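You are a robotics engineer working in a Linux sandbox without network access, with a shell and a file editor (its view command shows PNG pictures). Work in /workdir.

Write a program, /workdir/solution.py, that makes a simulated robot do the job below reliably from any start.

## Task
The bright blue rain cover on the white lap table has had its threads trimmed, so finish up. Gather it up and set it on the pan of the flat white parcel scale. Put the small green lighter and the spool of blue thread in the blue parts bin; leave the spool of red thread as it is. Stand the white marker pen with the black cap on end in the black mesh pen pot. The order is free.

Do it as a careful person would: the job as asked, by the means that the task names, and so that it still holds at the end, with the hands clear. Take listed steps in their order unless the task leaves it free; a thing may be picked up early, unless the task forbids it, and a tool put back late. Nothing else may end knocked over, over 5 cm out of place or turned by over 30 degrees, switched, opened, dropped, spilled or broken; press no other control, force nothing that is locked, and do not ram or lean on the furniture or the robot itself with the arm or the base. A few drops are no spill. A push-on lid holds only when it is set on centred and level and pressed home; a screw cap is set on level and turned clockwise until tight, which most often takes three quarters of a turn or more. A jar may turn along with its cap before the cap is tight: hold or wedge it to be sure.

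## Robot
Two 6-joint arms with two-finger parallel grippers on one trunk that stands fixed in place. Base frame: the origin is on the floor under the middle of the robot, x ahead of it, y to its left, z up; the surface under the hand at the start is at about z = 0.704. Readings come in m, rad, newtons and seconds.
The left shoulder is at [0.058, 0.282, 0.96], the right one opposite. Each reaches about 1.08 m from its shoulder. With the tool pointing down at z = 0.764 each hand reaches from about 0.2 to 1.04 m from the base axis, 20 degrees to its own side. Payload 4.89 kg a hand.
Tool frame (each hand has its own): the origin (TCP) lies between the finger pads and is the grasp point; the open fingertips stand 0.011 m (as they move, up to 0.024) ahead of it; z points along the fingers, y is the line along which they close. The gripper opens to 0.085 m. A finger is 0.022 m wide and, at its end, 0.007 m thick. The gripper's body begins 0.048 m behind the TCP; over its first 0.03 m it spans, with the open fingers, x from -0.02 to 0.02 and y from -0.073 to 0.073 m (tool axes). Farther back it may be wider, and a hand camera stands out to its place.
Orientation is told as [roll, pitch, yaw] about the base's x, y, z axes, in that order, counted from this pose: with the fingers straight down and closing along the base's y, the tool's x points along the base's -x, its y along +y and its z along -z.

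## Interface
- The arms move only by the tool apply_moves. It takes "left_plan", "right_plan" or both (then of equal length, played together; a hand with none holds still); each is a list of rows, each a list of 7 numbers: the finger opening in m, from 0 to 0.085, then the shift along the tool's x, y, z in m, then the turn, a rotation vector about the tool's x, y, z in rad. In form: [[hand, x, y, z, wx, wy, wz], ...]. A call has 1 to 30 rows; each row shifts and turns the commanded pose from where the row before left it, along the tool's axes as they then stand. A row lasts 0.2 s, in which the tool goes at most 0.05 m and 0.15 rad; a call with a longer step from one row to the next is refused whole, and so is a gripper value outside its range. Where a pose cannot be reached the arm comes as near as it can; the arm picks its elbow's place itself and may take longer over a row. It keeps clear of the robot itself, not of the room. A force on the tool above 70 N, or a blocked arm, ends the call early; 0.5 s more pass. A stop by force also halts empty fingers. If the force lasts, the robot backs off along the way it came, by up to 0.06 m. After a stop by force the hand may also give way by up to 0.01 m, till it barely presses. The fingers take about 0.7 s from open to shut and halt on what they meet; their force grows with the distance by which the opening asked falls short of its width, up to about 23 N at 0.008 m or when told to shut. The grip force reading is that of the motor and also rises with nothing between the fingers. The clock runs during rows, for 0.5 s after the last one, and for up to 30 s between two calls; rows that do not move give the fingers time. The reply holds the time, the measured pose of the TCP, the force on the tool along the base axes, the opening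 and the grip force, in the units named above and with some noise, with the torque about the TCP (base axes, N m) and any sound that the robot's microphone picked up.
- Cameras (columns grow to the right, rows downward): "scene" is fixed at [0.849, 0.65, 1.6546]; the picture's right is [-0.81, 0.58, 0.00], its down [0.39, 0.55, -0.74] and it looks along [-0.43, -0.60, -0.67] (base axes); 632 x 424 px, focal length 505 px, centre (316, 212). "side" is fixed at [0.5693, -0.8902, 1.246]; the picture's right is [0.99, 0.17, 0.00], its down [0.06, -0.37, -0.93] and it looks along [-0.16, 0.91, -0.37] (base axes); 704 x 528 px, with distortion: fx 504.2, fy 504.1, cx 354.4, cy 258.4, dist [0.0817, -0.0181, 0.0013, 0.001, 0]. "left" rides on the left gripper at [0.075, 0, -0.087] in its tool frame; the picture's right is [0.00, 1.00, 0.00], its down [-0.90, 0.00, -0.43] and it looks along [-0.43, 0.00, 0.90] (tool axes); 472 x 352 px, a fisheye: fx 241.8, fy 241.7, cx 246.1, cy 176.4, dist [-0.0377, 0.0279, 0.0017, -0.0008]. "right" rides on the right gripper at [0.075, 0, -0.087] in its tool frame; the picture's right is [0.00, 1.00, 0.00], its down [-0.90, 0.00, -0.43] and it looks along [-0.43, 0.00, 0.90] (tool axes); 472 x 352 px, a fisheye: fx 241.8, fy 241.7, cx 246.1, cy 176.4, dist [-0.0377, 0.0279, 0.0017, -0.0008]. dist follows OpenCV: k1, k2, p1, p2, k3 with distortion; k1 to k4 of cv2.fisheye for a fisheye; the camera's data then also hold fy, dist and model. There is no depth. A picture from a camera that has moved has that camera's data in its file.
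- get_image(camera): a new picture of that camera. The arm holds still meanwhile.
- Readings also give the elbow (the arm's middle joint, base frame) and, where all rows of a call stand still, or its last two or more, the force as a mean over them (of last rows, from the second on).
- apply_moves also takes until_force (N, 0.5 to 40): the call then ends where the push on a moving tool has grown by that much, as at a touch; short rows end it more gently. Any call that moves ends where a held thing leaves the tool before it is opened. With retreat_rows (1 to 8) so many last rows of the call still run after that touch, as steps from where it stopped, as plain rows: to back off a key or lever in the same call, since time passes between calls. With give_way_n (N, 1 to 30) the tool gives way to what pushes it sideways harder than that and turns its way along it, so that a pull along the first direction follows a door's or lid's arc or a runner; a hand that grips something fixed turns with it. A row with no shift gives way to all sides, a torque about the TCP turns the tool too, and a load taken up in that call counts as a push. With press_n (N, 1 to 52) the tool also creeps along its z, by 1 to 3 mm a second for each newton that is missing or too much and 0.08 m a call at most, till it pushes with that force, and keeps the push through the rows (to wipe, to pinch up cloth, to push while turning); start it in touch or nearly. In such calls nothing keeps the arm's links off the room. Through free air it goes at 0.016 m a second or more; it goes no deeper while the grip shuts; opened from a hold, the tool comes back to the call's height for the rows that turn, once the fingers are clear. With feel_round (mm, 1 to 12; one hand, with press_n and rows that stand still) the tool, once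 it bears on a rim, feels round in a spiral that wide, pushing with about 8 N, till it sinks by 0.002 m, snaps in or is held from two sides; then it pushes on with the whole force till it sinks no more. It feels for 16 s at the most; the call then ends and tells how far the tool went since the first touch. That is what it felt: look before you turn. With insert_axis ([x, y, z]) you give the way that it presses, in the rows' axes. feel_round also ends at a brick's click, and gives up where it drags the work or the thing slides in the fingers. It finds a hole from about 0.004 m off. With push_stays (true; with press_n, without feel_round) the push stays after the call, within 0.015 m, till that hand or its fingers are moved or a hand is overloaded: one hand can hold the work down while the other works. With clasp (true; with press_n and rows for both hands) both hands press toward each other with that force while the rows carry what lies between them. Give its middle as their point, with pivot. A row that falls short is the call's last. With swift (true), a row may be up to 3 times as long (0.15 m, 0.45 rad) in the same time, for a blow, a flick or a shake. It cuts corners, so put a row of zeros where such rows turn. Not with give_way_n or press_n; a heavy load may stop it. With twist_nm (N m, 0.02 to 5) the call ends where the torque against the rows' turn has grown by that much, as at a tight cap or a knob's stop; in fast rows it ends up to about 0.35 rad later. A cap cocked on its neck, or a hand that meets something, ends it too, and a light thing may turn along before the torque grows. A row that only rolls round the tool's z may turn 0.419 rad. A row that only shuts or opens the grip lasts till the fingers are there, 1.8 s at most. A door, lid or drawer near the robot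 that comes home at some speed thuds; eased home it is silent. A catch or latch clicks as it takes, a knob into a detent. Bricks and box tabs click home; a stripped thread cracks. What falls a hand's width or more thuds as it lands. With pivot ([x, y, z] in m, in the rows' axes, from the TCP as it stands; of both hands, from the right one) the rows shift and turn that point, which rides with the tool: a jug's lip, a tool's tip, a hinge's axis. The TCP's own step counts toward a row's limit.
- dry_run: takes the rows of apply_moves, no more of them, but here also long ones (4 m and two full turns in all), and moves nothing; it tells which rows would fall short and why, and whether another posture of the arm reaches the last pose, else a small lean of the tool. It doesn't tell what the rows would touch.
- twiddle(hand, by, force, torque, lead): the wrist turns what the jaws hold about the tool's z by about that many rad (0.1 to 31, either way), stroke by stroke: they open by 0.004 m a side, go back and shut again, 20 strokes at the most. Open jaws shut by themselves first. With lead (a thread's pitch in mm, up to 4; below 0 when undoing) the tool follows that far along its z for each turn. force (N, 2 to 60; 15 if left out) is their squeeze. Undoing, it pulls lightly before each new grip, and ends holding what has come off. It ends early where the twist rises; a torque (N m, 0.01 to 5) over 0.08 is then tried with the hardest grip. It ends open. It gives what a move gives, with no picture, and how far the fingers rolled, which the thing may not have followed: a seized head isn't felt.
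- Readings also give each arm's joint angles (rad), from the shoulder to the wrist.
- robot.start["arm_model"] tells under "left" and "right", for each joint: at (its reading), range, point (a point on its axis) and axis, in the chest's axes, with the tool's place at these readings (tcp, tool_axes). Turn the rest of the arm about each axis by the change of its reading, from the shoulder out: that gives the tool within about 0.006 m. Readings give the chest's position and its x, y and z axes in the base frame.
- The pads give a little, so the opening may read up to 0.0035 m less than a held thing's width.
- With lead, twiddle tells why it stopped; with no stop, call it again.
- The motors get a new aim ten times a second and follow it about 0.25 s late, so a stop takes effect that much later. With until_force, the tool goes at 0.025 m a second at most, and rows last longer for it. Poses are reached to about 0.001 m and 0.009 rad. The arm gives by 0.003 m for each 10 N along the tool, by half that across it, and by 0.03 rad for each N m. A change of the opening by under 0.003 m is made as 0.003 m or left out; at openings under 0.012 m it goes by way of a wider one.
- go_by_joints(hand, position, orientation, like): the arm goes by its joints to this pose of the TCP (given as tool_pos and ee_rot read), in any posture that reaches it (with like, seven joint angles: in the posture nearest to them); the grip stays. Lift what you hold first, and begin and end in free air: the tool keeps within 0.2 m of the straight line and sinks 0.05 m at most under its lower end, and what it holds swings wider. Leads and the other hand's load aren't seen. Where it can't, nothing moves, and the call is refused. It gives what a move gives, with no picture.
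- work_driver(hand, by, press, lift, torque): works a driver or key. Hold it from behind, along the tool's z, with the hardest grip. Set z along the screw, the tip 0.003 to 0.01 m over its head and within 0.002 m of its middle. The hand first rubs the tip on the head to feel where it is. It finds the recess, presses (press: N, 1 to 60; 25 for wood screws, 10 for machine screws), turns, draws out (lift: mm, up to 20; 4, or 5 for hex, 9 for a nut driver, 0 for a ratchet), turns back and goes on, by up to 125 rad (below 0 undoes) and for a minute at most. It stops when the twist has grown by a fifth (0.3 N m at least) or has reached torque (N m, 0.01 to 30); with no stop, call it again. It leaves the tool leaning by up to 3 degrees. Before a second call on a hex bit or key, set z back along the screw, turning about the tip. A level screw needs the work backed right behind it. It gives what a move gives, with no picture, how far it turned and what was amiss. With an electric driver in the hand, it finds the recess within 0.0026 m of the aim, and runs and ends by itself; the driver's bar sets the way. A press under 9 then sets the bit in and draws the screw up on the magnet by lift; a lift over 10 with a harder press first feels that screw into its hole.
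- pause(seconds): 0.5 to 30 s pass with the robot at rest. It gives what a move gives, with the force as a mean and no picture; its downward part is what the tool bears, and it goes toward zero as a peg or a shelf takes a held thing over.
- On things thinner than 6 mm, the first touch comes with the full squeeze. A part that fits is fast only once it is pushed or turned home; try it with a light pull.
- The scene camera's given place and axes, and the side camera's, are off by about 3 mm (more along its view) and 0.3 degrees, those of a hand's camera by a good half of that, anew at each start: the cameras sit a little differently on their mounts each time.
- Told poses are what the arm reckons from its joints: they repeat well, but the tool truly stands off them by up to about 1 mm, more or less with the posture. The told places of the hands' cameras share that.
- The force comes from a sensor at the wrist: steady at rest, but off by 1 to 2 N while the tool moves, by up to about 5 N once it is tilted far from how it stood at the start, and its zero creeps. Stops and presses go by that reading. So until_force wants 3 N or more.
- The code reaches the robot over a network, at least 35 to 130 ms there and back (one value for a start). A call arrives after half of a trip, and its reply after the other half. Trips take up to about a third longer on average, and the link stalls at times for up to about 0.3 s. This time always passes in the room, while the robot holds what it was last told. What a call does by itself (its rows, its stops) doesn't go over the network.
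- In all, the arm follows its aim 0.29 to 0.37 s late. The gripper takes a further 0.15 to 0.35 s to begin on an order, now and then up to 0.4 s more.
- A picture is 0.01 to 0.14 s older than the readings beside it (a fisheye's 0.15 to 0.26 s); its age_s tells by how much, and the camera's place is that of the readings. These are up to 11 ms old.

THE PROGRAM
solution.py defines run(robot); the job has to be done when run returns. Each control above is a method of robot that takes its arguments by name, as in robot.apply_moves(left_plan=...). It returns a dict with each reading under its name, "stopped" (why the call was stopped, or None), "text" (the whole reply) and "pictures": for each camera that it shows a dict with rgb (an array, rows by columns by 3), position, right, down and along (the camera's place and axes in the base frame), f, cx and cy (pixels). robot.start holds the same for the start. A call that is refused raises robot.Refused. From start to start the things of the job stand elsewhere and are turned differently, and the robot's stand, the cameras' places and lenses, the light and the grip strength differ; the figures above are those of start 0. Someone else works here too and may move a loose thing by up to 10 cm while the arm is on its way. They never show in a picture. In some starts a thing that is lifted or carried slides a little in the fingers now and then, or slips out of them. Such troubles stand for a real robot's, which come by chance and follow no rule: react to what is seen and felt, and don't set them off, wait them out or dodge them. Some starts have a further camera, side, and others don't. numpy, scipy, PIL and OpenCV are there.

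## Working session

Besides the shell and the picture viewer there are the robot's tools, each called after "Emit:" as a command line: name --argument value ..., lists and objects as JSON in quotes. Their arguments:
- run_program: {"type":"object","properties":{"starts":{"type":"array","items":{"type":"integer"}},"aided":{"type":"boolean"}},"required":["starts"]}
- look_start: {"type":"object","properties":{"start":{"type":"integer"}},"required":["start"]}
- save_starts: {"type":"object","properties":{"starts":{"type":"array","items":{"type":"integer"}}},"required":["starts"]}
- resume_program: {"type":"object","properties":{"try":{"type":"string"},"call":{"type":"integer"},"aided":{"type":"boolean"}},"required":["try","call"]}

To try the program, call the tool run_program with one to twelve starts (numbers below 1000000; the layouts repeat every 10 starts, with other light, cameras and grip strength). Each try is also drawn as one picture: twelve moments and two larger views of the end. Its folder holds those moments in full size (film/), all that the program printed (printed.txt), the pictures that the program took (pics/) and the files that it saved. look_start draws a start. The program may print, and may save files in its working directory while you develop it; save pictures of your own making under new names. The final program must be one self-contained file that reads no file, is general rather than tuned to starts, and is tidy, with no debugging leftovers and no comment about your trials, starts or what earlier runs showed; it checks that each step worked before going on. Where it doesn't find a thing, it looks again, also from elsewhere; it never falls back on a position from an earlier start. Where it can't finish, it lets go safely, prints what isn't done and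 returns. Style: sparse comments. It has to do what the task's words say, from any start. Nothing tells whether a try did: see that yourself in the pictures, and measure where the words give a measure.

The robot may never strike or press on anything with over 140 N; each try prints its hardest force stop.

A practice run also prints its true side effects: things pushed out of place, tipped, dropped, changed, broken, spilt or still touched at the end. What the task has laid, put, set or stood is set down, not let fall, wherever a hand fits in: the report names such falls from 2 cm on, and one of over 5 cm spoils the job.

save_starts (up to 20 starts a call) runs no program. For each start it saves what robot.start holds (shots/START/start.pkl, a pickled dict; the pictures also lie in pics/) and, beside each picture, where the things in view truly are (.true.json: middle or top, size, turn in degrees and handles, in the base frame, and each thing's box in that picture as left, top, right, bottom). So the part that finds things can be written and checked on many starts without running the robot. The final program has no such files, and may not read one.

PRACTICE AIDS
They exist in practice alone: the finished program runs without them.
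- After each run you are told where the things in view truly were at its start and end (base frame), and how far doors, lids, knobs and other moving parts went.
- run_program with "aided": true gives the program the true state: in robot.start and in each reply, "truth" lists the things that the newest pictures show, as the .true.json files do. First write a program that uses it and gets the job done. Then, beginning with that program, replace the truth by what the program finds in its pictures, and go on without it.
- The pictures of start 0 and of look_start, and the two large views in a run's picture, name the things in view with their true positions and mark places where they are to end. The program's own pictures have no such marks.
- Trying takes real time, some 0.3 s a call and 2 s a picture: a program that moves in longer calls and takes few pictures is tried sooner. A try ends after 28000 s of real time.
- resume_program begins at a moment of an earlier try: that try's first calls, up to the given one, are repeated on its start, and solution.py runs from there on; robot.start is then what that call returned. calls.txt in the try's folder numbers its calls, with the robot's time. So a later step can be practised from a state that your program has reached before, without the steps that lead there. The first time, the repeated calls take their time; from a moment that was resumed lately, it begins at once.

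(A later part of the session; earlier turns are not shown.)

```bash
cd /workdir && cat src/0_head.py src/1_see.py
```

```text
"""Tidy the bench: lighter and blue spool into the bin, marker into the pot, cover onto the scale."""
from dataclasses import dataclass
from functools import partial
from itertools import combinations, product

import cv2
import numpy as np
from scipy import ndimage, optimize
from scipy.spatial.transform import Rotation

HANDS = ("left", "right")
SIDE = {"left": 1, "right": -1}
UP = np.array([0.0, 0.0, 1.0])
TOOL_DOWN = np.diag([-1.0, 1.0, -1.0])
CAMERA = np.array([0.075, 0.0, -0.087])
OPEN = 0.085
SURFACE = 0.704
TRUNK = 0.27
NOTHING = np.zeros((0, 4))
AREA = ((0.15, 1.2), (-0.85, 0.85))

# Sizes of the things, in metres.
BIN_HALF, BIN_HIGH, BIN_LIP, BIN_FLOOR = (0.116, 0.0725), 0.124, 0.065, 0.007
POT_RADIUS, POT_HIGH, POT_FLOOR = 0.039, 0.098, 0.007
PEN_HALF, PEN_RADIUS = 0.0675, 0.009
SPOOL_RADIUS, SPOOL_HIGH = 0.014, 0.043
SCALE_HALF, SCALE_HIGH, PAN_SHIFT = (0.11, 0.085), 0.018, 0.018


class Trouble(Exception):
    """A step did not work."""


def heading(yaw):
    return np.stack([np.cos(yaw), np.sin(yaw), np.zeros_like(yaw, dtype=float)], -1)


def bearing(v):
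    return np.arctan2(v[..., 1], v[..., 0])


def wrap(angle):
    return (angle + np.pi) % (2 * np.pi) - np.pi


def turn(rotvec):
    return Rotation.from_rotvec(rotvec).as_matrix()


def ramp(value, low, high):
    return np.clip((value - low) / (high - low), 0, 1)


def apart(a, b):
    return float(np.hypot(a[0] - b[0], a[1] - b[1]))


def at_height(point, z):
    return np.array([point[0], point[1], z])


@dataclass
class Thing:
    """Where a thing is: the middle of its foot and the heading of its long axis."""
    kind: str
    foot: np.ndarray
    yaw: float = 0.0
    score: float = 0.0

    def world(self, local):
        return self.foot + np.asarray(local) @ turn(UP * self.yaw).T

    def local(self, points):
        return (np.asarray(points) - self.foot) @ turn(UP * self.yaw)


# ---------------------------------------------------------------- pictures

def balanced(rgb):
    """The picture without its colour cast, judged from its nearly grey pixels."""
    rgb = rgb.astype(np.float32)
    some = rgb[::4, ::4].reshape(-1, 3)
    some = some[(some.mean(1) > 50) & (some.max(1) < 245)] + 1
    tint, cast = np.log(some / some.mean(1, keepdims=True)), np.zeros(3)
    for spread in (0.25, 0.12, 0.06):
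        grey = tint[np.abs(tint - cast).max(1) < spread]
        if len(grey) > 200:
            cast = np.median(grey, 0)
    return rgb / np.exp(cast).astype(np.float32)


class View:
    """A picture as colour layers that can be read at points of the room; NaN where nothing is seen."""

    def __init__(self, pic, opening=OPEN, held=NOTHING):
        self.pic, self.eye = pic, np.asarray(pic["position"], float)
        self.axes = np.array([pic["right"], pic["down"], pic["along"]], float)
        self.fisheye = pic.get("model") == "fisheye"
        rgb = balanced(pic["rgb"])
        r, g, b = np.moveaxis(cv2.GaussianBlur(rgb, (0, 0), 0.6), -1, 0)
        depth, vivid = (b - g) / (b + 10), ramp((b - np.maximum(r, g)) / (b + 10), 0.52, 0.62)
        self.layers = {
            "colour": np.log(rgb + 12),
            "light": np.log(rgb.mean(2) + 15),
            "vivid": vivid,
            "blue": ramp(depth, 0.2, 0.32) * ramp((g - r) / (b + 10), -0.03, 0.04) * (1 - vivid),
            "green": ramp((g - np.maximum(r, b)) / (g + 10), 0.08, 0.3),
            "pale": ramp(np.ptp([r, g, b], axis=0) / (g + 10), 0.3, 0.18),
            "red": ramp((r - np.maximum(g, b)) / (r + 10), 0.2, 0.45),
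        }
        if self.fisheye:
            v, u = np.indices(r.shape)
            u, v = np.abs(u - pic["cx"]) / pic["f"], (v - pic["cy"]) / pic["f"]
            between, beside = (u < (opening / 2 - 0.004) / 0.135) & (v < 0.48), (u > 0.25 + 3.7 * opening) & (v < 0.28)
            hidden = (~((v < 0.07 + 0.6 * opening) | between | beside) | (np.hypot(u, v) > 1.0)).astype(np.uint8)
            for ball in held:
                size = 1.4 * pic["f"] * ball[3] / np.linalg.norm(ball[:3] - self.eye)
                cv2.circle(hidden, self.pixel(ball[:3]).astype(int).tolist(), int(size) + 3, 1, -1)
            for layer in self.layers.values():
                layer[hidden > 0] = np.nan

    def pixel(self, points):
        x, y, z = np.moveaxis(((points - self.eye) @ self.axes.T).astype(np.float32), -1, 0)
        k = [float(c) for c in self.pic.get("dist", np.zeros(5))]
        if self.fisheye:
            r = np.hypot(x, y) + 1e-9
            t = np.arctan2(r, z)
            s = t * t
            gain = t * (1 + s * (k[0] + s * (k[1] + s * (k[2] + s * k[3])))) / r
            u, v = x * gain, y * gain
        else:
            x, y = x / np.maximum(z, 1e-3), y / np.maximum(z, 1e-3)
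            s = np.minimum(x * x + y * y, 1.5)
            gain = 1 + s * (k[0] + s * (k[1] + s * k[4]))
            u = x * gain + 2 * k[2] * x * y + k[3] * (s + 2 * x * x)
            v = y * gain + k[2] * (s + 2 * y * y) + 2 * k[3] * x * y
        return np.stack([self.pic["cx"] - 0.5 + self.pic["f"] * u,
                         self.pic["cy"] - 0.5 + self.pic.get("fy", self.pic["f"]) * v], -1).astype(np.float32)

    def read(self, layer, points):
        uv = self.pixel(points)
        flat = uv.ndim < 3
        values = cv2.remap(self.layers[layer], uv.reshape(1, -1, 2) if flat else uv, None, cv2.INTER_LINEAR,
                           borderMode=cv2.BORDER_CONSTANT, borderValue=(np.nan,) * 3)
        return values[0] if flat else values


def grid(area, z, step):
    x, y = np.meshgrid(*(np.arange(low, high, step) for low, high in area), indexing="ij")
    return np.stack([x, y, np.full_like(x, z)], -1)


def around(point, radius):
    return (point[0] - radius, point[0] + radius), (point[1] - radius, point[1] + radius)


def middle(stack):
    """Median over the first axis of what is not NaN; zero where all is."""
    stack = np.sort(stack, 0)
    count = np.isfinite(stack).sum(0)[None]
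    low, high = (np.take_along_axis(stack, np.maximum(i, 0), 0)[0] for i in ((count - 1) // 2, count // 2))
    return np.nan_to_num((low + high) / 2)


def smooth(image, size):
    seen = np.isfinite(image)
    blurred = cv2.blur(np.nan_to_num(image), (size, size)) / (cv2.blur(seen.astype(np.float32), (size, size)) + 1e-6)
    return np.where(seen, blurred, np.nan).astype(np.float32)


def plan_view(views, layer, points):
    """What the views agree on in a level plane."""
    maps = [view.read(layer, points) for view in views]
    if layer == "light":
        size = int(0.35 / (points[1, 0, 0] - points[0, 0, 0]))
        maps = [m - smooth(m, size) for m in maps]
    return middle(np.array(maps))


def peaks(score, points, count, spacing):
    """The best separate places of a score map, as (index, point, score)."""
    score, found = score.copy(), []
    for _ in range(count):
        i = np.unravel_index(score.argmax(), score.shape)
        found.append((i, points[i], float(score[i])))
        score[np.linalg.norm(points - points[i], axis=-1) < spacing] = -np.inf
    return found


def polish(score, thing, size):
    """The thing at the nearby pose that has the best score."""
    def moved(d):
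        return Thing(thing.kind, thing.foot + [d[0], d[1], 0], thing.yaw + d[2] / size)

    best = optimize.minimize(lambda d: -score(moved(d)), np.zeros(3), method="Nelder-Mead",
                             options={"initial_simplex": np.vstack([np.zeros(3), 0.06 * size * np.eye(3)]),
                                      "xatol": 1e-4, "fatol": 1e-3, "maxfev": 200})
    thing = moved(best.x)
    thing.score = -float(best.fun)
    return thing


# ---------------------------------------------------------------- things

def slab(x, y, x0, x1, half, round_by=0.0):
    """Signed distance to a rectangle with rounded corners."""
    dx, dy = np.abs(x - (x0 + x1) / 2) - (x1 - x0) / 2 + round_by, np.abs(y) - half + round_by
    return np.hypot(np.maximum(dx, 0), np.maximum(dy, 0)) + np.minimum(np.maximum(dx, dy), 0) - round_by


@dataclass
class Pattern:
    """How a thing looks from above: patches (x0, x1, y, half width, rounding, value) on one layer."""
    layer: str
    height: float
    half: tuple
    patches: list
    step: float
    turns: np.ndarray
    faint: float = 0.1

    def paint(self, x, y, soft):
        image = np.zeros(x.shape)
        for x0, x1, y0, half, round_by, value in self.patches:
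            image += (value - image) * ramp(slab(x, y - y0, x0, x1, half, round_by), soft, -soft)
        return image

    def scan(self, image, yaw):
        """Correlation with a plan view at every place, for one heading."""
        n = int(np.hypot(*self.half) / self.step) + 1
        x, y, _ = np.moveaxis(grid([(-n, n + 1)] * 2, 0, 1) * self.step @ turn(UP * yaw), -1, 0)
        window = (np.abs(x) < self.half[0]) & (np.abs(y) < self.half[1])
        model = self.paint(x, y, self.step)
        model = (model - model[window].mean()) / model[window].std()
        weight = window / window.sum()
        spread = cv2.filter2D(image ** 2, -1, weight) - cv2.filter2D(image, -1, weight) ** 2
        return cv2.filter2D(image, -1, weight * model) / np.sqrt(np.maximum(spread, 0) + self.faint ** 2)

    def fit(self, views, thing):
        local = grid([(-h, h) for h in self.half], self.height, self.step / 2).reshape(-1, 3)
        model = self.paint(local[:, 0], local[:, 1], 0.0015)

        def score(pose):
            scores = []
            for view in views:
                values = view.read(self.layer, pose.world(local))
                seen = np.isfinite(values)
                if seen.mean() > 0.8:
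                    a, b = values[seen] - values[seen].mean(), model[seen] - model[seen].mean()
                    scores.append((a * b).mean() / b.std() / np.hypot(a.std(), self.faint))
            return np.mean(sorted(scores)[len(scores) // 3:]) if scores else 0.0

        thing = polish(score, thing, self.half[0])
        thing.yaw *= len(self.turns) > 1
        return thing


HALF_TURN, FULL_TURN = np.radians(np.arange(0, 180, 7.5)), np.radians(np.arange(0, 360, 7.5))
PATTERNS = {
    "lighter": Pattern("green", 0.01, (0.047, 0.026), [(-0.033, 0.033, 0, 0.012, 0, 1)], 0.003, HALF_TURN),
    "marker": Pattern("light", PEN_RADIUS, (0.075, 0.018),
                      [(-0.0675, 0.0675, 0, 0.009, 0, -0.9), (-0.0595, 0.02, 0, 0.0085, 0, 1)], 0.0025, FULL_TURN, 0.15),
    "scale": Pattern("light", SCALE_HIGH, (0.128, 0.103),
                     [(-0.11, 0.11, 0, 0.085, 0.02, 1), (-0.099, -0.074, 0, 0.03, 0, 0.2),
                      (-0.095, -0.077, -0.055, 0.009, 0.009, -1)], 0.005, FULL_TURN),
    "spool": Pattern("light", SPOOL_HIGH, (0.019, 0.019),
                     [(-0.014, 0.014, 0, 0.014, 0.014, 1), (-0.0035, 0.0035, 0, 0.0035, 0.0035, -0.5)], 0.002, [0.0]),
    "lying spool": Pattern("blue", SPOOL_RADIUS, (0.03, 0.025), [(-0.018, 0.018, 0, 0.0125, 0, 1)], 0.002, HALF_TURN),
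    "bin": Pattern("blue", BIN_HIGH / 2, (0.16, 0.12), [(-0.116, 0.116, 0, 0.075, 0, 1)], 0.008, HALF_TURN),
}


def find_pattern(kind, views, area, floor, count=3):
    pattern = PATTERNS[kind]
    points = grid(area, floor + pattern.height, pattern.step)
    image = plan_view(views, pattern.layer, points)
    scores = np.array([pattern.scan(image, yaw) for yaw in pattern.turns])
    return [Thing(kind, at_height(point, floor), float(pattern.turns[scores[:, i, j].argmax()]), score)
            for (i, j), point, score in peaks(scores.max(0), points, count, pattern.half[0])]


def find_flat(kind, views, area, floor):
    return [PATTERNS[kind].fit(views, thing) for thing in find_pattern(kind, views, area, floor)]


def bin_outline(view, thing):
    """The bin's walls and floor, drawn into a view."""
    (l, w), h = BIN_HALF, BIN_HIGH
    faces = [[(-l, s * w, 0), (l, s * w, 0), (l, s * w, h), (-l, s * w, h)] for s in (-1, 1)]
    faces += [[(x, -w, 0), (x, w, 0), (x, w, top), (x, -w, top)] for x, top in ((-l, h), (l, BIN_LIP))]
    faces += [[(l, s * w, 0), (l, s * (w - 0.009), 0), (l, s * (w - 0.009), h), (l, s * w, h)] for s in (-1, 1)]
    faces += [[(-l, -w, 0), (l, -w, 0), (l, w, 0), (-l, w, 0)]]
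    faces = np.array(faces)
    edges = np.linspace(faces, np.roll(faces, -1, 1), 6, endpoint=False, axis=2).reshape(len(faces), -1, 3)
    rows, columns = view.layers["blue"].shape
    image = np.zeros((2 * rows, 2 * columns), np.uint8)
    for polygon in np.clip(view.pixel(thing.world(edges)), -1500, 1500):
        cv2.fillPoly(image, [np.round(16 * (2 * polygon + 0.5)).astype(np.int32)], 255, shift=4)
    return cv2.resize(image, (columns, rows), interpolation=cv2.INTER_AREA).astype(np.float32) / 255


def fit_bin(views, guess, turned=0.0):
    masks = []
    for view in views:
        blue = view.layers["blue"]
        near = (cv2.dilate(bin_outline(view, guess), np.ones((31, 31))) > 0) & np.isfinite(blue)
        solid = ndimage.binary_erosion(ndimage.binary_fill_holes(blue > 0.5))
        if near.sum() > 1500:
            masks.append((view, near, np.maximum(blue, solid)[near]))

    def overlap(pose):
        pairs = [(bin_outline(view, pose)[near], blue) for view, near, blue in masks]
        return np.mean([(a * b).sum() / (np.maximum(a, b).sum() + 1) for a, b in pairs]) if pairs else 0.0

    return polish(overlap, Thing("bin", guess.foot, guess.yaw + turned), 0.12)


def find_bin(views, area, floor):
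    guess = find_pattern("bin", views, area, floor, 1)[0]
    return [fit_bin(views, guess, i * np.pi / 2) for i in range(4)]


def roundness(image, radius, step):
    """How well the edges of a plan view follow a circle about each place."""
    gx, gy = np.gradient(cv2.GaussianBlur(image, (0, 0), 0.7))
    along, across, energy = (cv2.GaussianBlur(np.nan_to_num(part), (0, 0), 0.9)
                             for part in (gx * gx - gy * gy, 2 * gx * gy, gx * gx + gy * gy))
    n = int(radius / step) + 4
    x, y = np.indices((2 * n + 1,) * 2) - n
    ring, angle = ramp(np.abs(np.hypot(x, y) - radius / step), 1.5, 0.5), 2 * np.arctan2(y, x)
    ring /= ring.sum()
    return (cv2.filter2D(along / (energy + 4e-4), -1, ring * np.cos(angle))
            + cv2.filter2D(across / (energy + 4e-4), -1, ring * np.sin(angle)))


def find_pot(views, area, floor):
    """The pot shows as two equal circles, the rim right over the bottom."""
    step, marks = 0.002, []
    for height in (POT_HIGH - 0.001, POT_FLOOR):
        points, total, count = grid(area, floor + height, step), 0.0, 0.0
        for view in views:
            image = view.read("light", points)
            total = total + roundness(image, POT_RADIUS - 0.001, step)
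            count = count + cv2.blur(np.isfinite(image).astype(np.float32), (41, 41))
        marks.append(np.maximum(total, 0) / np.maximum(count, min(2, len(views))))
    score = np.sqrt(marks[0] * (marks[0] + 2 * ndimage.maximum_filter(marks[1], 3)) / 3)
    return [Thing("pot", at_height(point, floor), 0.0, value) for _, point, value in peaks(score, points, 3, 0.05)]


def thread_spots(colour, views, area, floor):
    """Small spots of a thread's colour that stay put from view to view."""
    points = grid(area, floor + SPOOL_RADIUS, 0.003)
    total, weight = 0.0, 0.5
    for view in views:
        image = view.read(colour, points)
        ray = points - view.eye
        slant = ramp(np.hypot(ray[..., 0], ray[..., 1]) / np.abs(ray[..., 2]), 0.2, 0.6)
        spot = np.nan_to_num(smooth(image, 4) - 1.5 * smooth(image, 25))
        total = total + np.maximum(spot, -0.2)
        weight = weight + np.isfinite(image) * np.maximum(slant, spot)
    return [point for _, point, _ in peaks(total / weight, points, 5, 0.05)]


def level(views, layer, thing, local):
    """The usual value of a layer on some points of a thing."""
    return float(middle(np.array([view.read(layer, thing.world(local)) for view in views]).ravel()))


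def find_spool(colour, views, area, floor):
    """A standing spool is a white disc over coloured thread; a fallen one is thread between white ends."""
    spots, found = thread_spots(colour, views, area, floor), []
    tops = find_pattern("spool", views, area, floor)
    tops += [find_pattern("spool", views, around(spot, 0.03), floor, 1)[0] for spot in spots]
    for top in tops:
        spool, shown = PATTERNS["spool"].fit(views, top), []
        for view in views:
            front = spool.foot + 0.012 * heading(bearing(view.eye - spool.foot))
            side = view.read(colour, front + np.outer(np.arange(0.004, 0.036, 0.003), UP))
            if np.isfinite(side).all():
                shown.append(np.sort(side)[-4:].mean())
        spool.score *= ramp(max(shown, default=0), 0.1, 0.4)
        found.append(spool)
    for spot in spots if colour == "blue" else ():
        spool = PATTERNS["lying spool"].fit(views, find_pattern("lying spool", views, around(spot, 0.04), floor, 1)[0])
        thread = level(views, "light", spool, [(x, 0, 0.024) for x in (-0.01, 0, 0.01)])
        ends = [max(level(views, "light", spool, [(end * x, y, 0.024) for y in (-0.005, 0, 0.005)])
                    for x in (0.018, 0.02, 0.022)) for end in (-1, 1)]
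        spool.score *= 0.9 * ramp(min(ends) - thread, 0.1, 0.4)
        found.append(spool)
    return found


def find_marker(views, area, floor):
    """A white barrel, lighter than what lies on both sides, between a black cap and a black tail."""
    found = find_pattern("marker", views, area, floor, 5)
    found += [Thing("marker", pen.world([-0.04, 0, 0]), pen.yaw + np.pi) for pen in found]
    found = [PATTERNS["marker"].fit(views, pen) for pen in found]
    for pen in found:
        def light(x0, x1, y=0.0):
            return level(views, "light", pen, [(x, y, PEN_RADIUS) for x in np.linspace(x0, x1, 9)])

        def darkness(x0, x1):
            return min(light(x0, x1, y) for y in (-0.015, 0.015)) - min(light(x0, x1, y) for y in (-0.004, 0, 0.004))

        barrel, cap = light(-0.052, 0.013), light(0.027, 0.06)
        tail = min(light(x, x) for x in np.arange(-0.072, -0.057, 0.002))
        sides = max(light(-0.052, 0.013, y) for y in (-0.016, 0.016))
        proof = min(ramp(barrel - cap, 0.4, 0.7), ramp(barrel - tail, 0.2, 0.5), ramp(barrel - sides, 0.04, 0.2),
                    ramp(darkness(0.034, 0.06) - darkness(-0.1, -0.074), -0.2, 0.1))
        pen.score *= 0.6 + 0.4 * proof * (tail > 0)
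    return found


def cover_patches(views, area, z):
    """The cover-blue patches that the views agree on in a level plane, each as its points."""
    points = grid(area, z, 0.005)
    maps = np.array([view.read("vivid", points) for view in views])
    share = np.nansum(maps, 0) / np.maximum(np.isfinite(maps).sum(0), min(3, len(views)))
    blue = ndimage.binary_fill_holes(ndimage.binary_closing(share > 0.55, iterations=3))
    labels, count = ndimage.label(ndimage.binary_opening(blue, iterations=2))
    return [patch for patch in (points[labels == i + 1] for i in range(count)) if len(patch) > 150]


def lies_in_bin(name, view, box):
    """Whether the green of the lighter or the white of a spool shows on the bin's floor."""
    points = box.world(grid([(0.012 - h, h - 0.012) for h in BIN_HALF], BIN_FLOOR + 0.015, 0.002))
    share = (BIN_HIGH - BIN_FLOOR - 0.015) / (view.eye[2] - points[..., 2:])
    in_sight = (np.abs(box.local(points + share * (view.eye - points))[..., :2]) < np.array(BIN_HALF) - 0.004).all(-1)
    if name == "lighter":
        shown = view.read("green", points) > 0.4
    else:
        light = view.read("light", points)
        shown = (view.read("pale", points) > 0.5) & (light > middle(light.ravel()) + 0.35)
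    return (shown & in_sight).sum() * 0.002 ** 2 > (4e-4 if name == "lighter" else 6e-5)


def stands_in_pot(views, pot):
    """Whether a white barrel rises from the pot's bottom, the same in all views."""
    spots = grid([(-0.032, 0.033)] * 2, 0, 0.004).reshape(-1, 3)
    spots = spots[np.linalg.norm(spots, axis=1) < 0.032]
    feet, tops = np.repeat(spots, len(spots), 0) + POT_FLOOR * UP, np.tile(spots, (len(spots), 1)) + POT_HIGH * UP
    lines = pot.world(np.linspace(feet, tops, 11, axis=1)[:, 2:]).reshape(len(spots), -1, 3)
    worst = np.inf
    for view in views:
        across = np.cross(lines - view.eye, np.repeat(tops - feet, 9, 0).reshape(lines.shape))
        across *= 0.014 / (np.linalg.norm(across, axis=-1, keepdims=True) + 1e-9)
        ridge = view.read("light", lines) - np.maximum(*(view.read("light", lines + s * across) for s in (-1, 1)))
        worst = np.minimum(worst, np.nan_to_num(ridge).reshape(-1, 9))
    return np.sort(worst, 1)[:, -5:].mean(1).max() > 0.2


FINDERS = {
    "scale": (partial(find_flat, "scale"), 0.65),
    "bin": (find_bin, 0.75),
    "pot": (find_pot, 0.48),
    "lighter": (partial(find_flat, "lighter"), 0.74),
    "spool": (partial(find_spool, "blue"), 0.55),
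    "red spool": (partial(find_spool, "red"), 0.45),
    "marker": (find_marker, 0.62),
}


def refit(views, thing):
    return fit_bin(views, thing) if thing.kind == "bin" else PATTERNS[thing.kind].fit(views, thing)


def find(name, views, area, floor, slack=0.0):
    """The likely places of a thing, best first."""
    finder, enough = FINDERS[name]
    return sorted((t for t in finder(views, area, floor) if t.score >= enough - slack), key=lambda t: -t.score)
```

```bash
cd /workdir && cat src/2_room.py src/3_arm.py
```

```text
# ---------------------------------------------------------------- the room

def surface_points(views):
    """Points of textured surfaces, from a sweep of level planes through the views."""
    heights = SURFACE + np.arange(-0.06, 0.44, 0.01)
    points, match = np.array([grid(AREA, z, 0.005) for z in heights], np.float32), []
    for plane in points:
        total, squares, count = 0.0, 0.0, 0.0
        for view in views:
            image = view.read("colour", plane)
            seen = cv2.erode(np.isfinite(image[..., 0]).astype(np.float32), np.ones((7, 7)))
            image = cv2.GaussianBlur(np.nan_to_num(image), (0, 0), 0.7)
            image -= cv2.blur(image, (7, 7))
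            energy = np.einsum("ijk,ijk->ij", image, image)
            gain = seen / np.sqrt(cv2.blur(energy, (7, 7)) + 0.004)
            total, squares, count = total + image * gain[..., None], squares + energy * gain ** 2, count + seen
        pairs = np.einsum("ijk,ijk->ij", total, total) - squares
        match.append(cv2.blur(pairs, (7, 7)) / (count * (count - 1) + 12))
    match = np.array(match)
    points, match = points[match > 0.15], match[match > 0.15]
    votes, vetoes = np.zeros(len(points)), np.zeros(len(points))
    for view in views:
        shape = view.layers["light"].shape
        u, v = np.clip(view.pixel(points).astype(int), 0, np.array(shape[::-1]) - 1).T
        seen = np.isfinite(view.layers["light"][v, u]) & (u > 0) & (v > 0)
        best = np.zeros(shape, np.float32)
        np.maximum.at(best, (v, u), match)
        best = cv2.dilate(best, np.ones((3, 3)))[v, u]
        votes += seen & (match > 0.8 * best)
        vetoes += seen & (match <= 0.8 * best)
    return points[(votes >= 4) & (votes >= vetoes)]


def commonest(heights, default):
    if len(heights) < 50:
        return default
    values, counts = np.unique(heights, return_counts=True)
    return float(heights[np.abs(heights - values[counts.argmax()]) < 0.015].mean())


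# Solids of the things as (x0, x1, y, half width, rounding, top).
SOLIDS = {
    "bin": [(-0.117, 0.117, y, 0.003, 0, BIN_HIGH) for y in (-0.072, 0.072)]
           + [(0.111, 0.117, y, 0.006, 0, BIN_HIGH) for y in (-0.068, 0.068)]
           + [(-0.118, -0.105, 0, 0.075, 0, BIN_HIGH), (0.11, 0.118, 0, 0.075, 0, BIN_LIP)],
    "pot": [(-0.04, 0.04, 0, 0.04, 0.04, POT_HIGH)],
    "scale": [(-0.11, 0.11, 0, 0.085, 0.02, SCALE_HIGH)],
    "lighter": [(-0.048, 0.048, 0, 0.012, 0, 0.012)],
    "marker": [(-PEN_HALF, PEN_HALF, 0, PEN_RADIUS, 0, 2 * PEN_RADIUS)],
    "spool": [(-0.014, 0.014, 0, 0.014, 0.014, SPOOL_HIGH)],
    "lying spool": [(-0.022, 0.022, 0, 0.014, 0, 2 * SPOOL_RADIUS)],
    "standing marker": [(-0.05, 0.05, 0, 0.05, 0.05, 0.145)],
    "heap": [(-0.085, 0.085, 0, 0.085, 0.085, 0.08)],
}


class Room:
    """The heights of bench and lap table, the tall clutter and the things that were found."""

    def __init__(self, views):
        points = surface_points(views)
        z = points[:, 2]
        self.floor = commonest(z[z < SURFACE + 0.08], SURFACE) - 0.003
        self.shelf = commonest(z[z > self.floor + 0.15], self.floor + 0.25)
        self.things = {}
        self.corner = np.array([AREA[0][0] - 0.3, AREA[1][0] - 0.1, self.floor])
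        self.tall = points[(z > self.floor + 0.14) & (points[:, 0] > TRUNK)]
        tall = np.round((self.tall - self.corner) / 0.01).astype(int)
        count = np.zeros((150, 190, 70), np.float32)
        np.add.at(count, tuple(tall.T), 1)
        solid = (count > 0) & (ndimage.uniform_filter(count, 3) * 27 > 14)
        solid = np.logical_or.accumulate(solid[..., ::-1], 2)[..., ::-1]
        self.field = 0.01 * (ndimage.distance_transform_edt(~solid) - ndimage.distance_transform_edt(solid))

    def clutter_gap(self, points, radii):
        cells = np.moveaxis((points - self.corner) / 0.01, -1, 0)
        return (ndimage.map_coordinates(self.field, cells, order=1, mode="nearest") - radii).min(-1)

    def thing_gap(self, points, radii, ignore=()):
        gap = np.full(points.shape[:-2], 1.0)
        for name, thing in self.things.items():
            if name not in ignore:
                x, y, z = np.moveaxis(thing.local(points), -1, 0)
                for x0, x1, y0, half, round_by, top in SOLIDS[thing.kind]:
                    out, over = slab(x, y - y0, x0, x1, half, round_by), z - top
                    away = np.hypot(np.maximum(out, 0), np.maximum(over, 0)) + np.minimum(np.maximum(out, over), 0)
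                    gap = np.minimum(gap, (away - radii).min(-1))
        return gap


# ---------------------------------------------------------------- the arms

def attitude(yaw, lean=0.0, toward=None):
    """Tool axes, turned by yaw from the start pose, then with the fingertips leaning toward a heading."""
    yaw, lean, toward = np.broadcast_arrays(yaw, lean, yaw if toward is None else toward)
    return turn(lean[..., None] * heading(toward - np.pi / 2)) @ turn(yaw[..., None] * UP) @ TOOL_DOWN


def tip(opening):
    """How far the fingertips stand ahead of the TCP."""
    return 0.024 - 2.3 * (opening - 0.01) ** 2


def tcp_height(axes, opening):
    """Height of the TCP over a surface that the fingertips touch."""
    return tip(opening) * -axes[..., 2, 2] + 0.011 * np.abs(axes[..., 2, 0]) \
        + (opening / 2 + 0.007) * np.abs(axes[..., 2, 1])


def hand_balls(opening):
    """The hand as balls (x, y, z, radius) in the tool's axes."""
    balls = [(0, 0, z, 0.04) for z in (-0.125, -0.15, -0.18)] + [(0, 0, z, 0.052) for z in (-0.21, -0.25, -0.28)]
    balls += [(0.08, 0, -0.097, 0.023), (0.052, 0, -0.112, 0.009), (-0.042, 0, -0.092, 0.019), (-0.042, 0, -0.108, 0.019)]
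    for s in (-1, 1):
        balls += [(x, s * (opening / 2 + 0.004), tip(opening) - z, 0.005) for x in (-0.007, 0.007) for z in (0.005, 0.02)]
        balls += [(0, s * (opening / 2 + 0.018), tip(opening) - 0.049, 0.013), (0, s * 0.018, -0.072, 0.023),
                  (0, s * (0.04 + 0.3 * opening), -0.048, 0.01),
                  (0, s * (0.058 + 0.05 * opening), -0.063 - 0.25 * opening, 0.007)]
    return np.array(balls)


class Arm:
    """One arm: its geometry, its readings and its moves. A pose is (position, axes) of the TCP."""

    def __init__(self, robot, name):
        self.robot, self.name, self.reply = robot, name, robot.start
        self.order, self.load, self.hanging = OPEN, NOTHING, NOTHING
        model = robot.start["arm_model"][name]
        point, across = np.array(model["point"]), np.array(model["axis"][1])
        self.base = point[0] + robot.start["chest position"]
        self.offsets = (point - point[0]) @ across
        flat = point - np.outer(self.offsets, across)
        self.upper, self.fore = np.linalg.norm(flat[[3, 4]] - flat[[1, 3]], axis=1)
        self.wrist = abs((point[6] - point[4]) @ model["axis"][5])
        self.hand = (model["tcp"] - point[5]) @ np.array(model["tool_axes"])[:, 2]
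        self.limits = np.array(model["range"])[[1, 3, 4]]

    @property
    def pose(self):
        axes = Rotation.from_euler("xyz", self.reply[f"{self.name}_ee_rot"]).as_matrix() @ TOOL_DOWN
        return np.array(self.reply[f"{self.name}_tool_pos"]), axes

    @property
    def opening(self):
        return self.reply[f"{self.name}_grip_width"]

    def facing(self, point):
        """Heading of the arm's plane when the wrist is at a point."""
        v = point - self.base
        return bearing(v) - np.arcsin(np.clip(self.offsets[6] / np.hypot(v[..., 0], v[..., 1]), -1, 1))

    def posture(self, position, axes):
        """For poses: how far (rad) they stay from the joints' ends, and the links as balls."""
        centre = position - self.hand * axes[..., 2]
        angle = self.facing(centre)
        ahead, across = heading(angle), heading(angle + np.pi / 2)
        link = np.cross(axes[..., 2], across)
        bent = np.linalg.norm(link, axis=-1)
        link /= bent[..., None] + 1e-9
        wrist = centre - self.wrist * link
        out, up = ((wrist - self.base) * ahead).sum(-1), wrist[..., 2] - self.base[2]
        cosine = (out ** 2 + up ** 2 - self.upper ** 2 - self.fore ** 2) / (2 * self.upper * self.fore)
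        bend = np.arccos(np.clip(cosine, -1, 1))
        lift = np.arctan2(out, up) - np.arctan2(self.fore * np.sin(bend), self.upper + self.fore * np.cos(bend))
        nod = lift + bend + np.pi / 2 - np.arctan2((link * ahead).sum(-1), link[..., 2])
        roll = np.arccos(np.clip(-(axes[..., 0] * link).sum(-1), -1, 1))
        room = [np.minimum(q - low, high - q) for q, (low, high) in zip((lift, bend, nod), self.limits)]
        slack = np.min(room + [2.95 - roll, bent - 0.2, 5 * (((centre - self.base) * ahead).sum(-1) - 0.09)], 0)
        elbow = self.base + self.upper * (np.sin(lift)[..., None] * ahead + np.cos(lift)[..., None] * UP)
        end = wrist + (self.offsets[3] - self.offsets[6]) * across
        balls = [self.base + t * (elbow - self.base) + self.offsets[1] * across for t in (0.6, 0.8, 1)]
        balls += [(1 - t) * (elbow + self.offsets[3] * across) + t * end for t in np.linspace(0, 1, 6)]
        return slack, np.stack(balls + [wrist, (wrist + end) / 2], -2)

    def balls(self, position, axes, opening, load=None):
        """Centres and radii of links, hand and load at poses."""
        local = np.vstack([hand_balls(opening), self.load if load is None else load])
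        links = self.posture(position, axes)[1]
        centres = [links, position[..., None, :] + local[:, :3] @ np.swapaxes(axes, -1, -2),
                   position[..., None, :] + self.hanging[:, :3]]
        return np.concatenate(centres, -2), np.concatenate([np.full(links.shape[-2], 0.06), local[:, 3], self.hanging[:, 3]])

    def within_reach(self, position, axes):
        """The position, drawn in toward the shoulder or out from it as far as needed."""
        out = heading(bearing(position - self.base))
        for shift in sorted(np.arange(-0.5, 0.25, 0.01), key=abs):
            if self.posture(position + shift * out, axes)[0] > 0.25:
                return position + shift * out
        return position

    def between(self, a, b, shares):
        """Poses on the way from a to b that keep the wrist from winding up."""
        ends = []
        for position, axes in (a, b):
            swing = np.cross(-UP, axes[:, 2])
            swing *= np.arccos(np.clip(-axes[2, 2], -1, 1)) / (np.linalg.norm(swing) + 1e-9)
            facing = self.facing(position - self.hand * axes[:, 2])
            ends.append([*position, *swing, facing + wrap(bearing(-(turn(-swing) @ axes)[:, 0]) - facing)])
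        ends = np.array(ends)
        mixed = ends[0] + np.outer(shares, ends[1] - ends[0])
        return mixed[:, :3], turn(mixed[:, 3:6]) @ turn(np.outer(mixed[:, 6], UP)) @ TOOL_DOWN

    def rows(self, a, b, shares, opening=None):
        positions, axes = self.between(a, b, shares)
        shifts = np.einsum("nji,nj->ni", axes[:-1], np.diff(positions, axis=0))
        turns = Rotation.from_matrix(np.swapaxes(axes[:-1], 1, 2) @ axes[1:]).as_rotvec()
        return np.column_stack([np.full(len(shifts), self.order if opening is None else opening), shifts, turns])

    def eased_rows(self, goal, step=0.048, at_least=2):
        rough = self.rows(self.pose, goal, np.linspace(0, 1, 21))
        longest = max(np.linalg.norm(rough[:, 1:4], axis=1).max() / step, np.linalg.norm(rough[:, 4:], axis=1).max() / 0.14)
        t = np.linspace(0, 1, max(at_least, int(20 * 1.5 * longest) + 1) + 1)
        return self.rows(self.pose, goal, t * t * (3 - 2 * t))

    def play(self, rows, **options):
        """Runs rows and tells why they were stopped, if they were."""
        for i in range(0, len(rows), 30):
            self.reply = self.robot.apply_moves(**{f"{self.name}_plan": np.asarray(rows)[i:i + 30].tolist()}, **options)
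            if self.reply["stopped"]:
                return self.reply["stopped"]
        return None

    def move(self, position, axes=None):
        goal = np.asarray(position), self.pose[1] if axes is None else axes
        stopped = self.play(self.eased_rows(goal, 0.048 if self.order > 0.01 else 0.035))
        if stopped or np.linalg.norm(self.pose[0] - goal[0]) > 0.015:
            raise Trouble(f"the {self.name} hand did not arrive: {stopped or 'out of reach'}")

    def feel(self, position, axes=None, force=4.0):
        """Goes slowly toward a place and tells whether it touched something on the way."""
        goal = np.asarray(position), self.pose[1] if axes is None else axes
        count = int(np.linalg.norm(goal[0] - self.pose[0]) / 0.005) + 2
        return bool(self.play(self.rows(self.pose, goal, np.linspace(0, 1, count + 1)), until_force=force))

    def fingers(self, opening):
        self.order = opening
        self.play([[opening, 0, 0, 0, 0, 0, 0]] * 2)
        return self.opening

    def can_follow(self, poses, opening):
        """Asks the robot whether it gets through these poses without meeting itself."""
        poses = [self.pose] + list(poses)
        shares = np.linspace(0, 1, min(5, 30 // (len(poses) - 1)) + 1)
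        rows = np.vstack([self.rows(a, b, shares, opening) for a, b in zip(poses, poses[1:])])
        try:
            return "fall short" not in self.robot.dry_run(**{f"{self.name}_plan": rows.tolist()})["text"]
        except self.robot.Refused:
            return False

    def picture(self):
        position, axes = self.pose
        held = np.column_stack([position + self.load[:, :3] @ axes.T, self.load[:, 3]])
        return View(self.robot.get_image(camera=self.name)["pictures"][self.name], self.opening, held)
```

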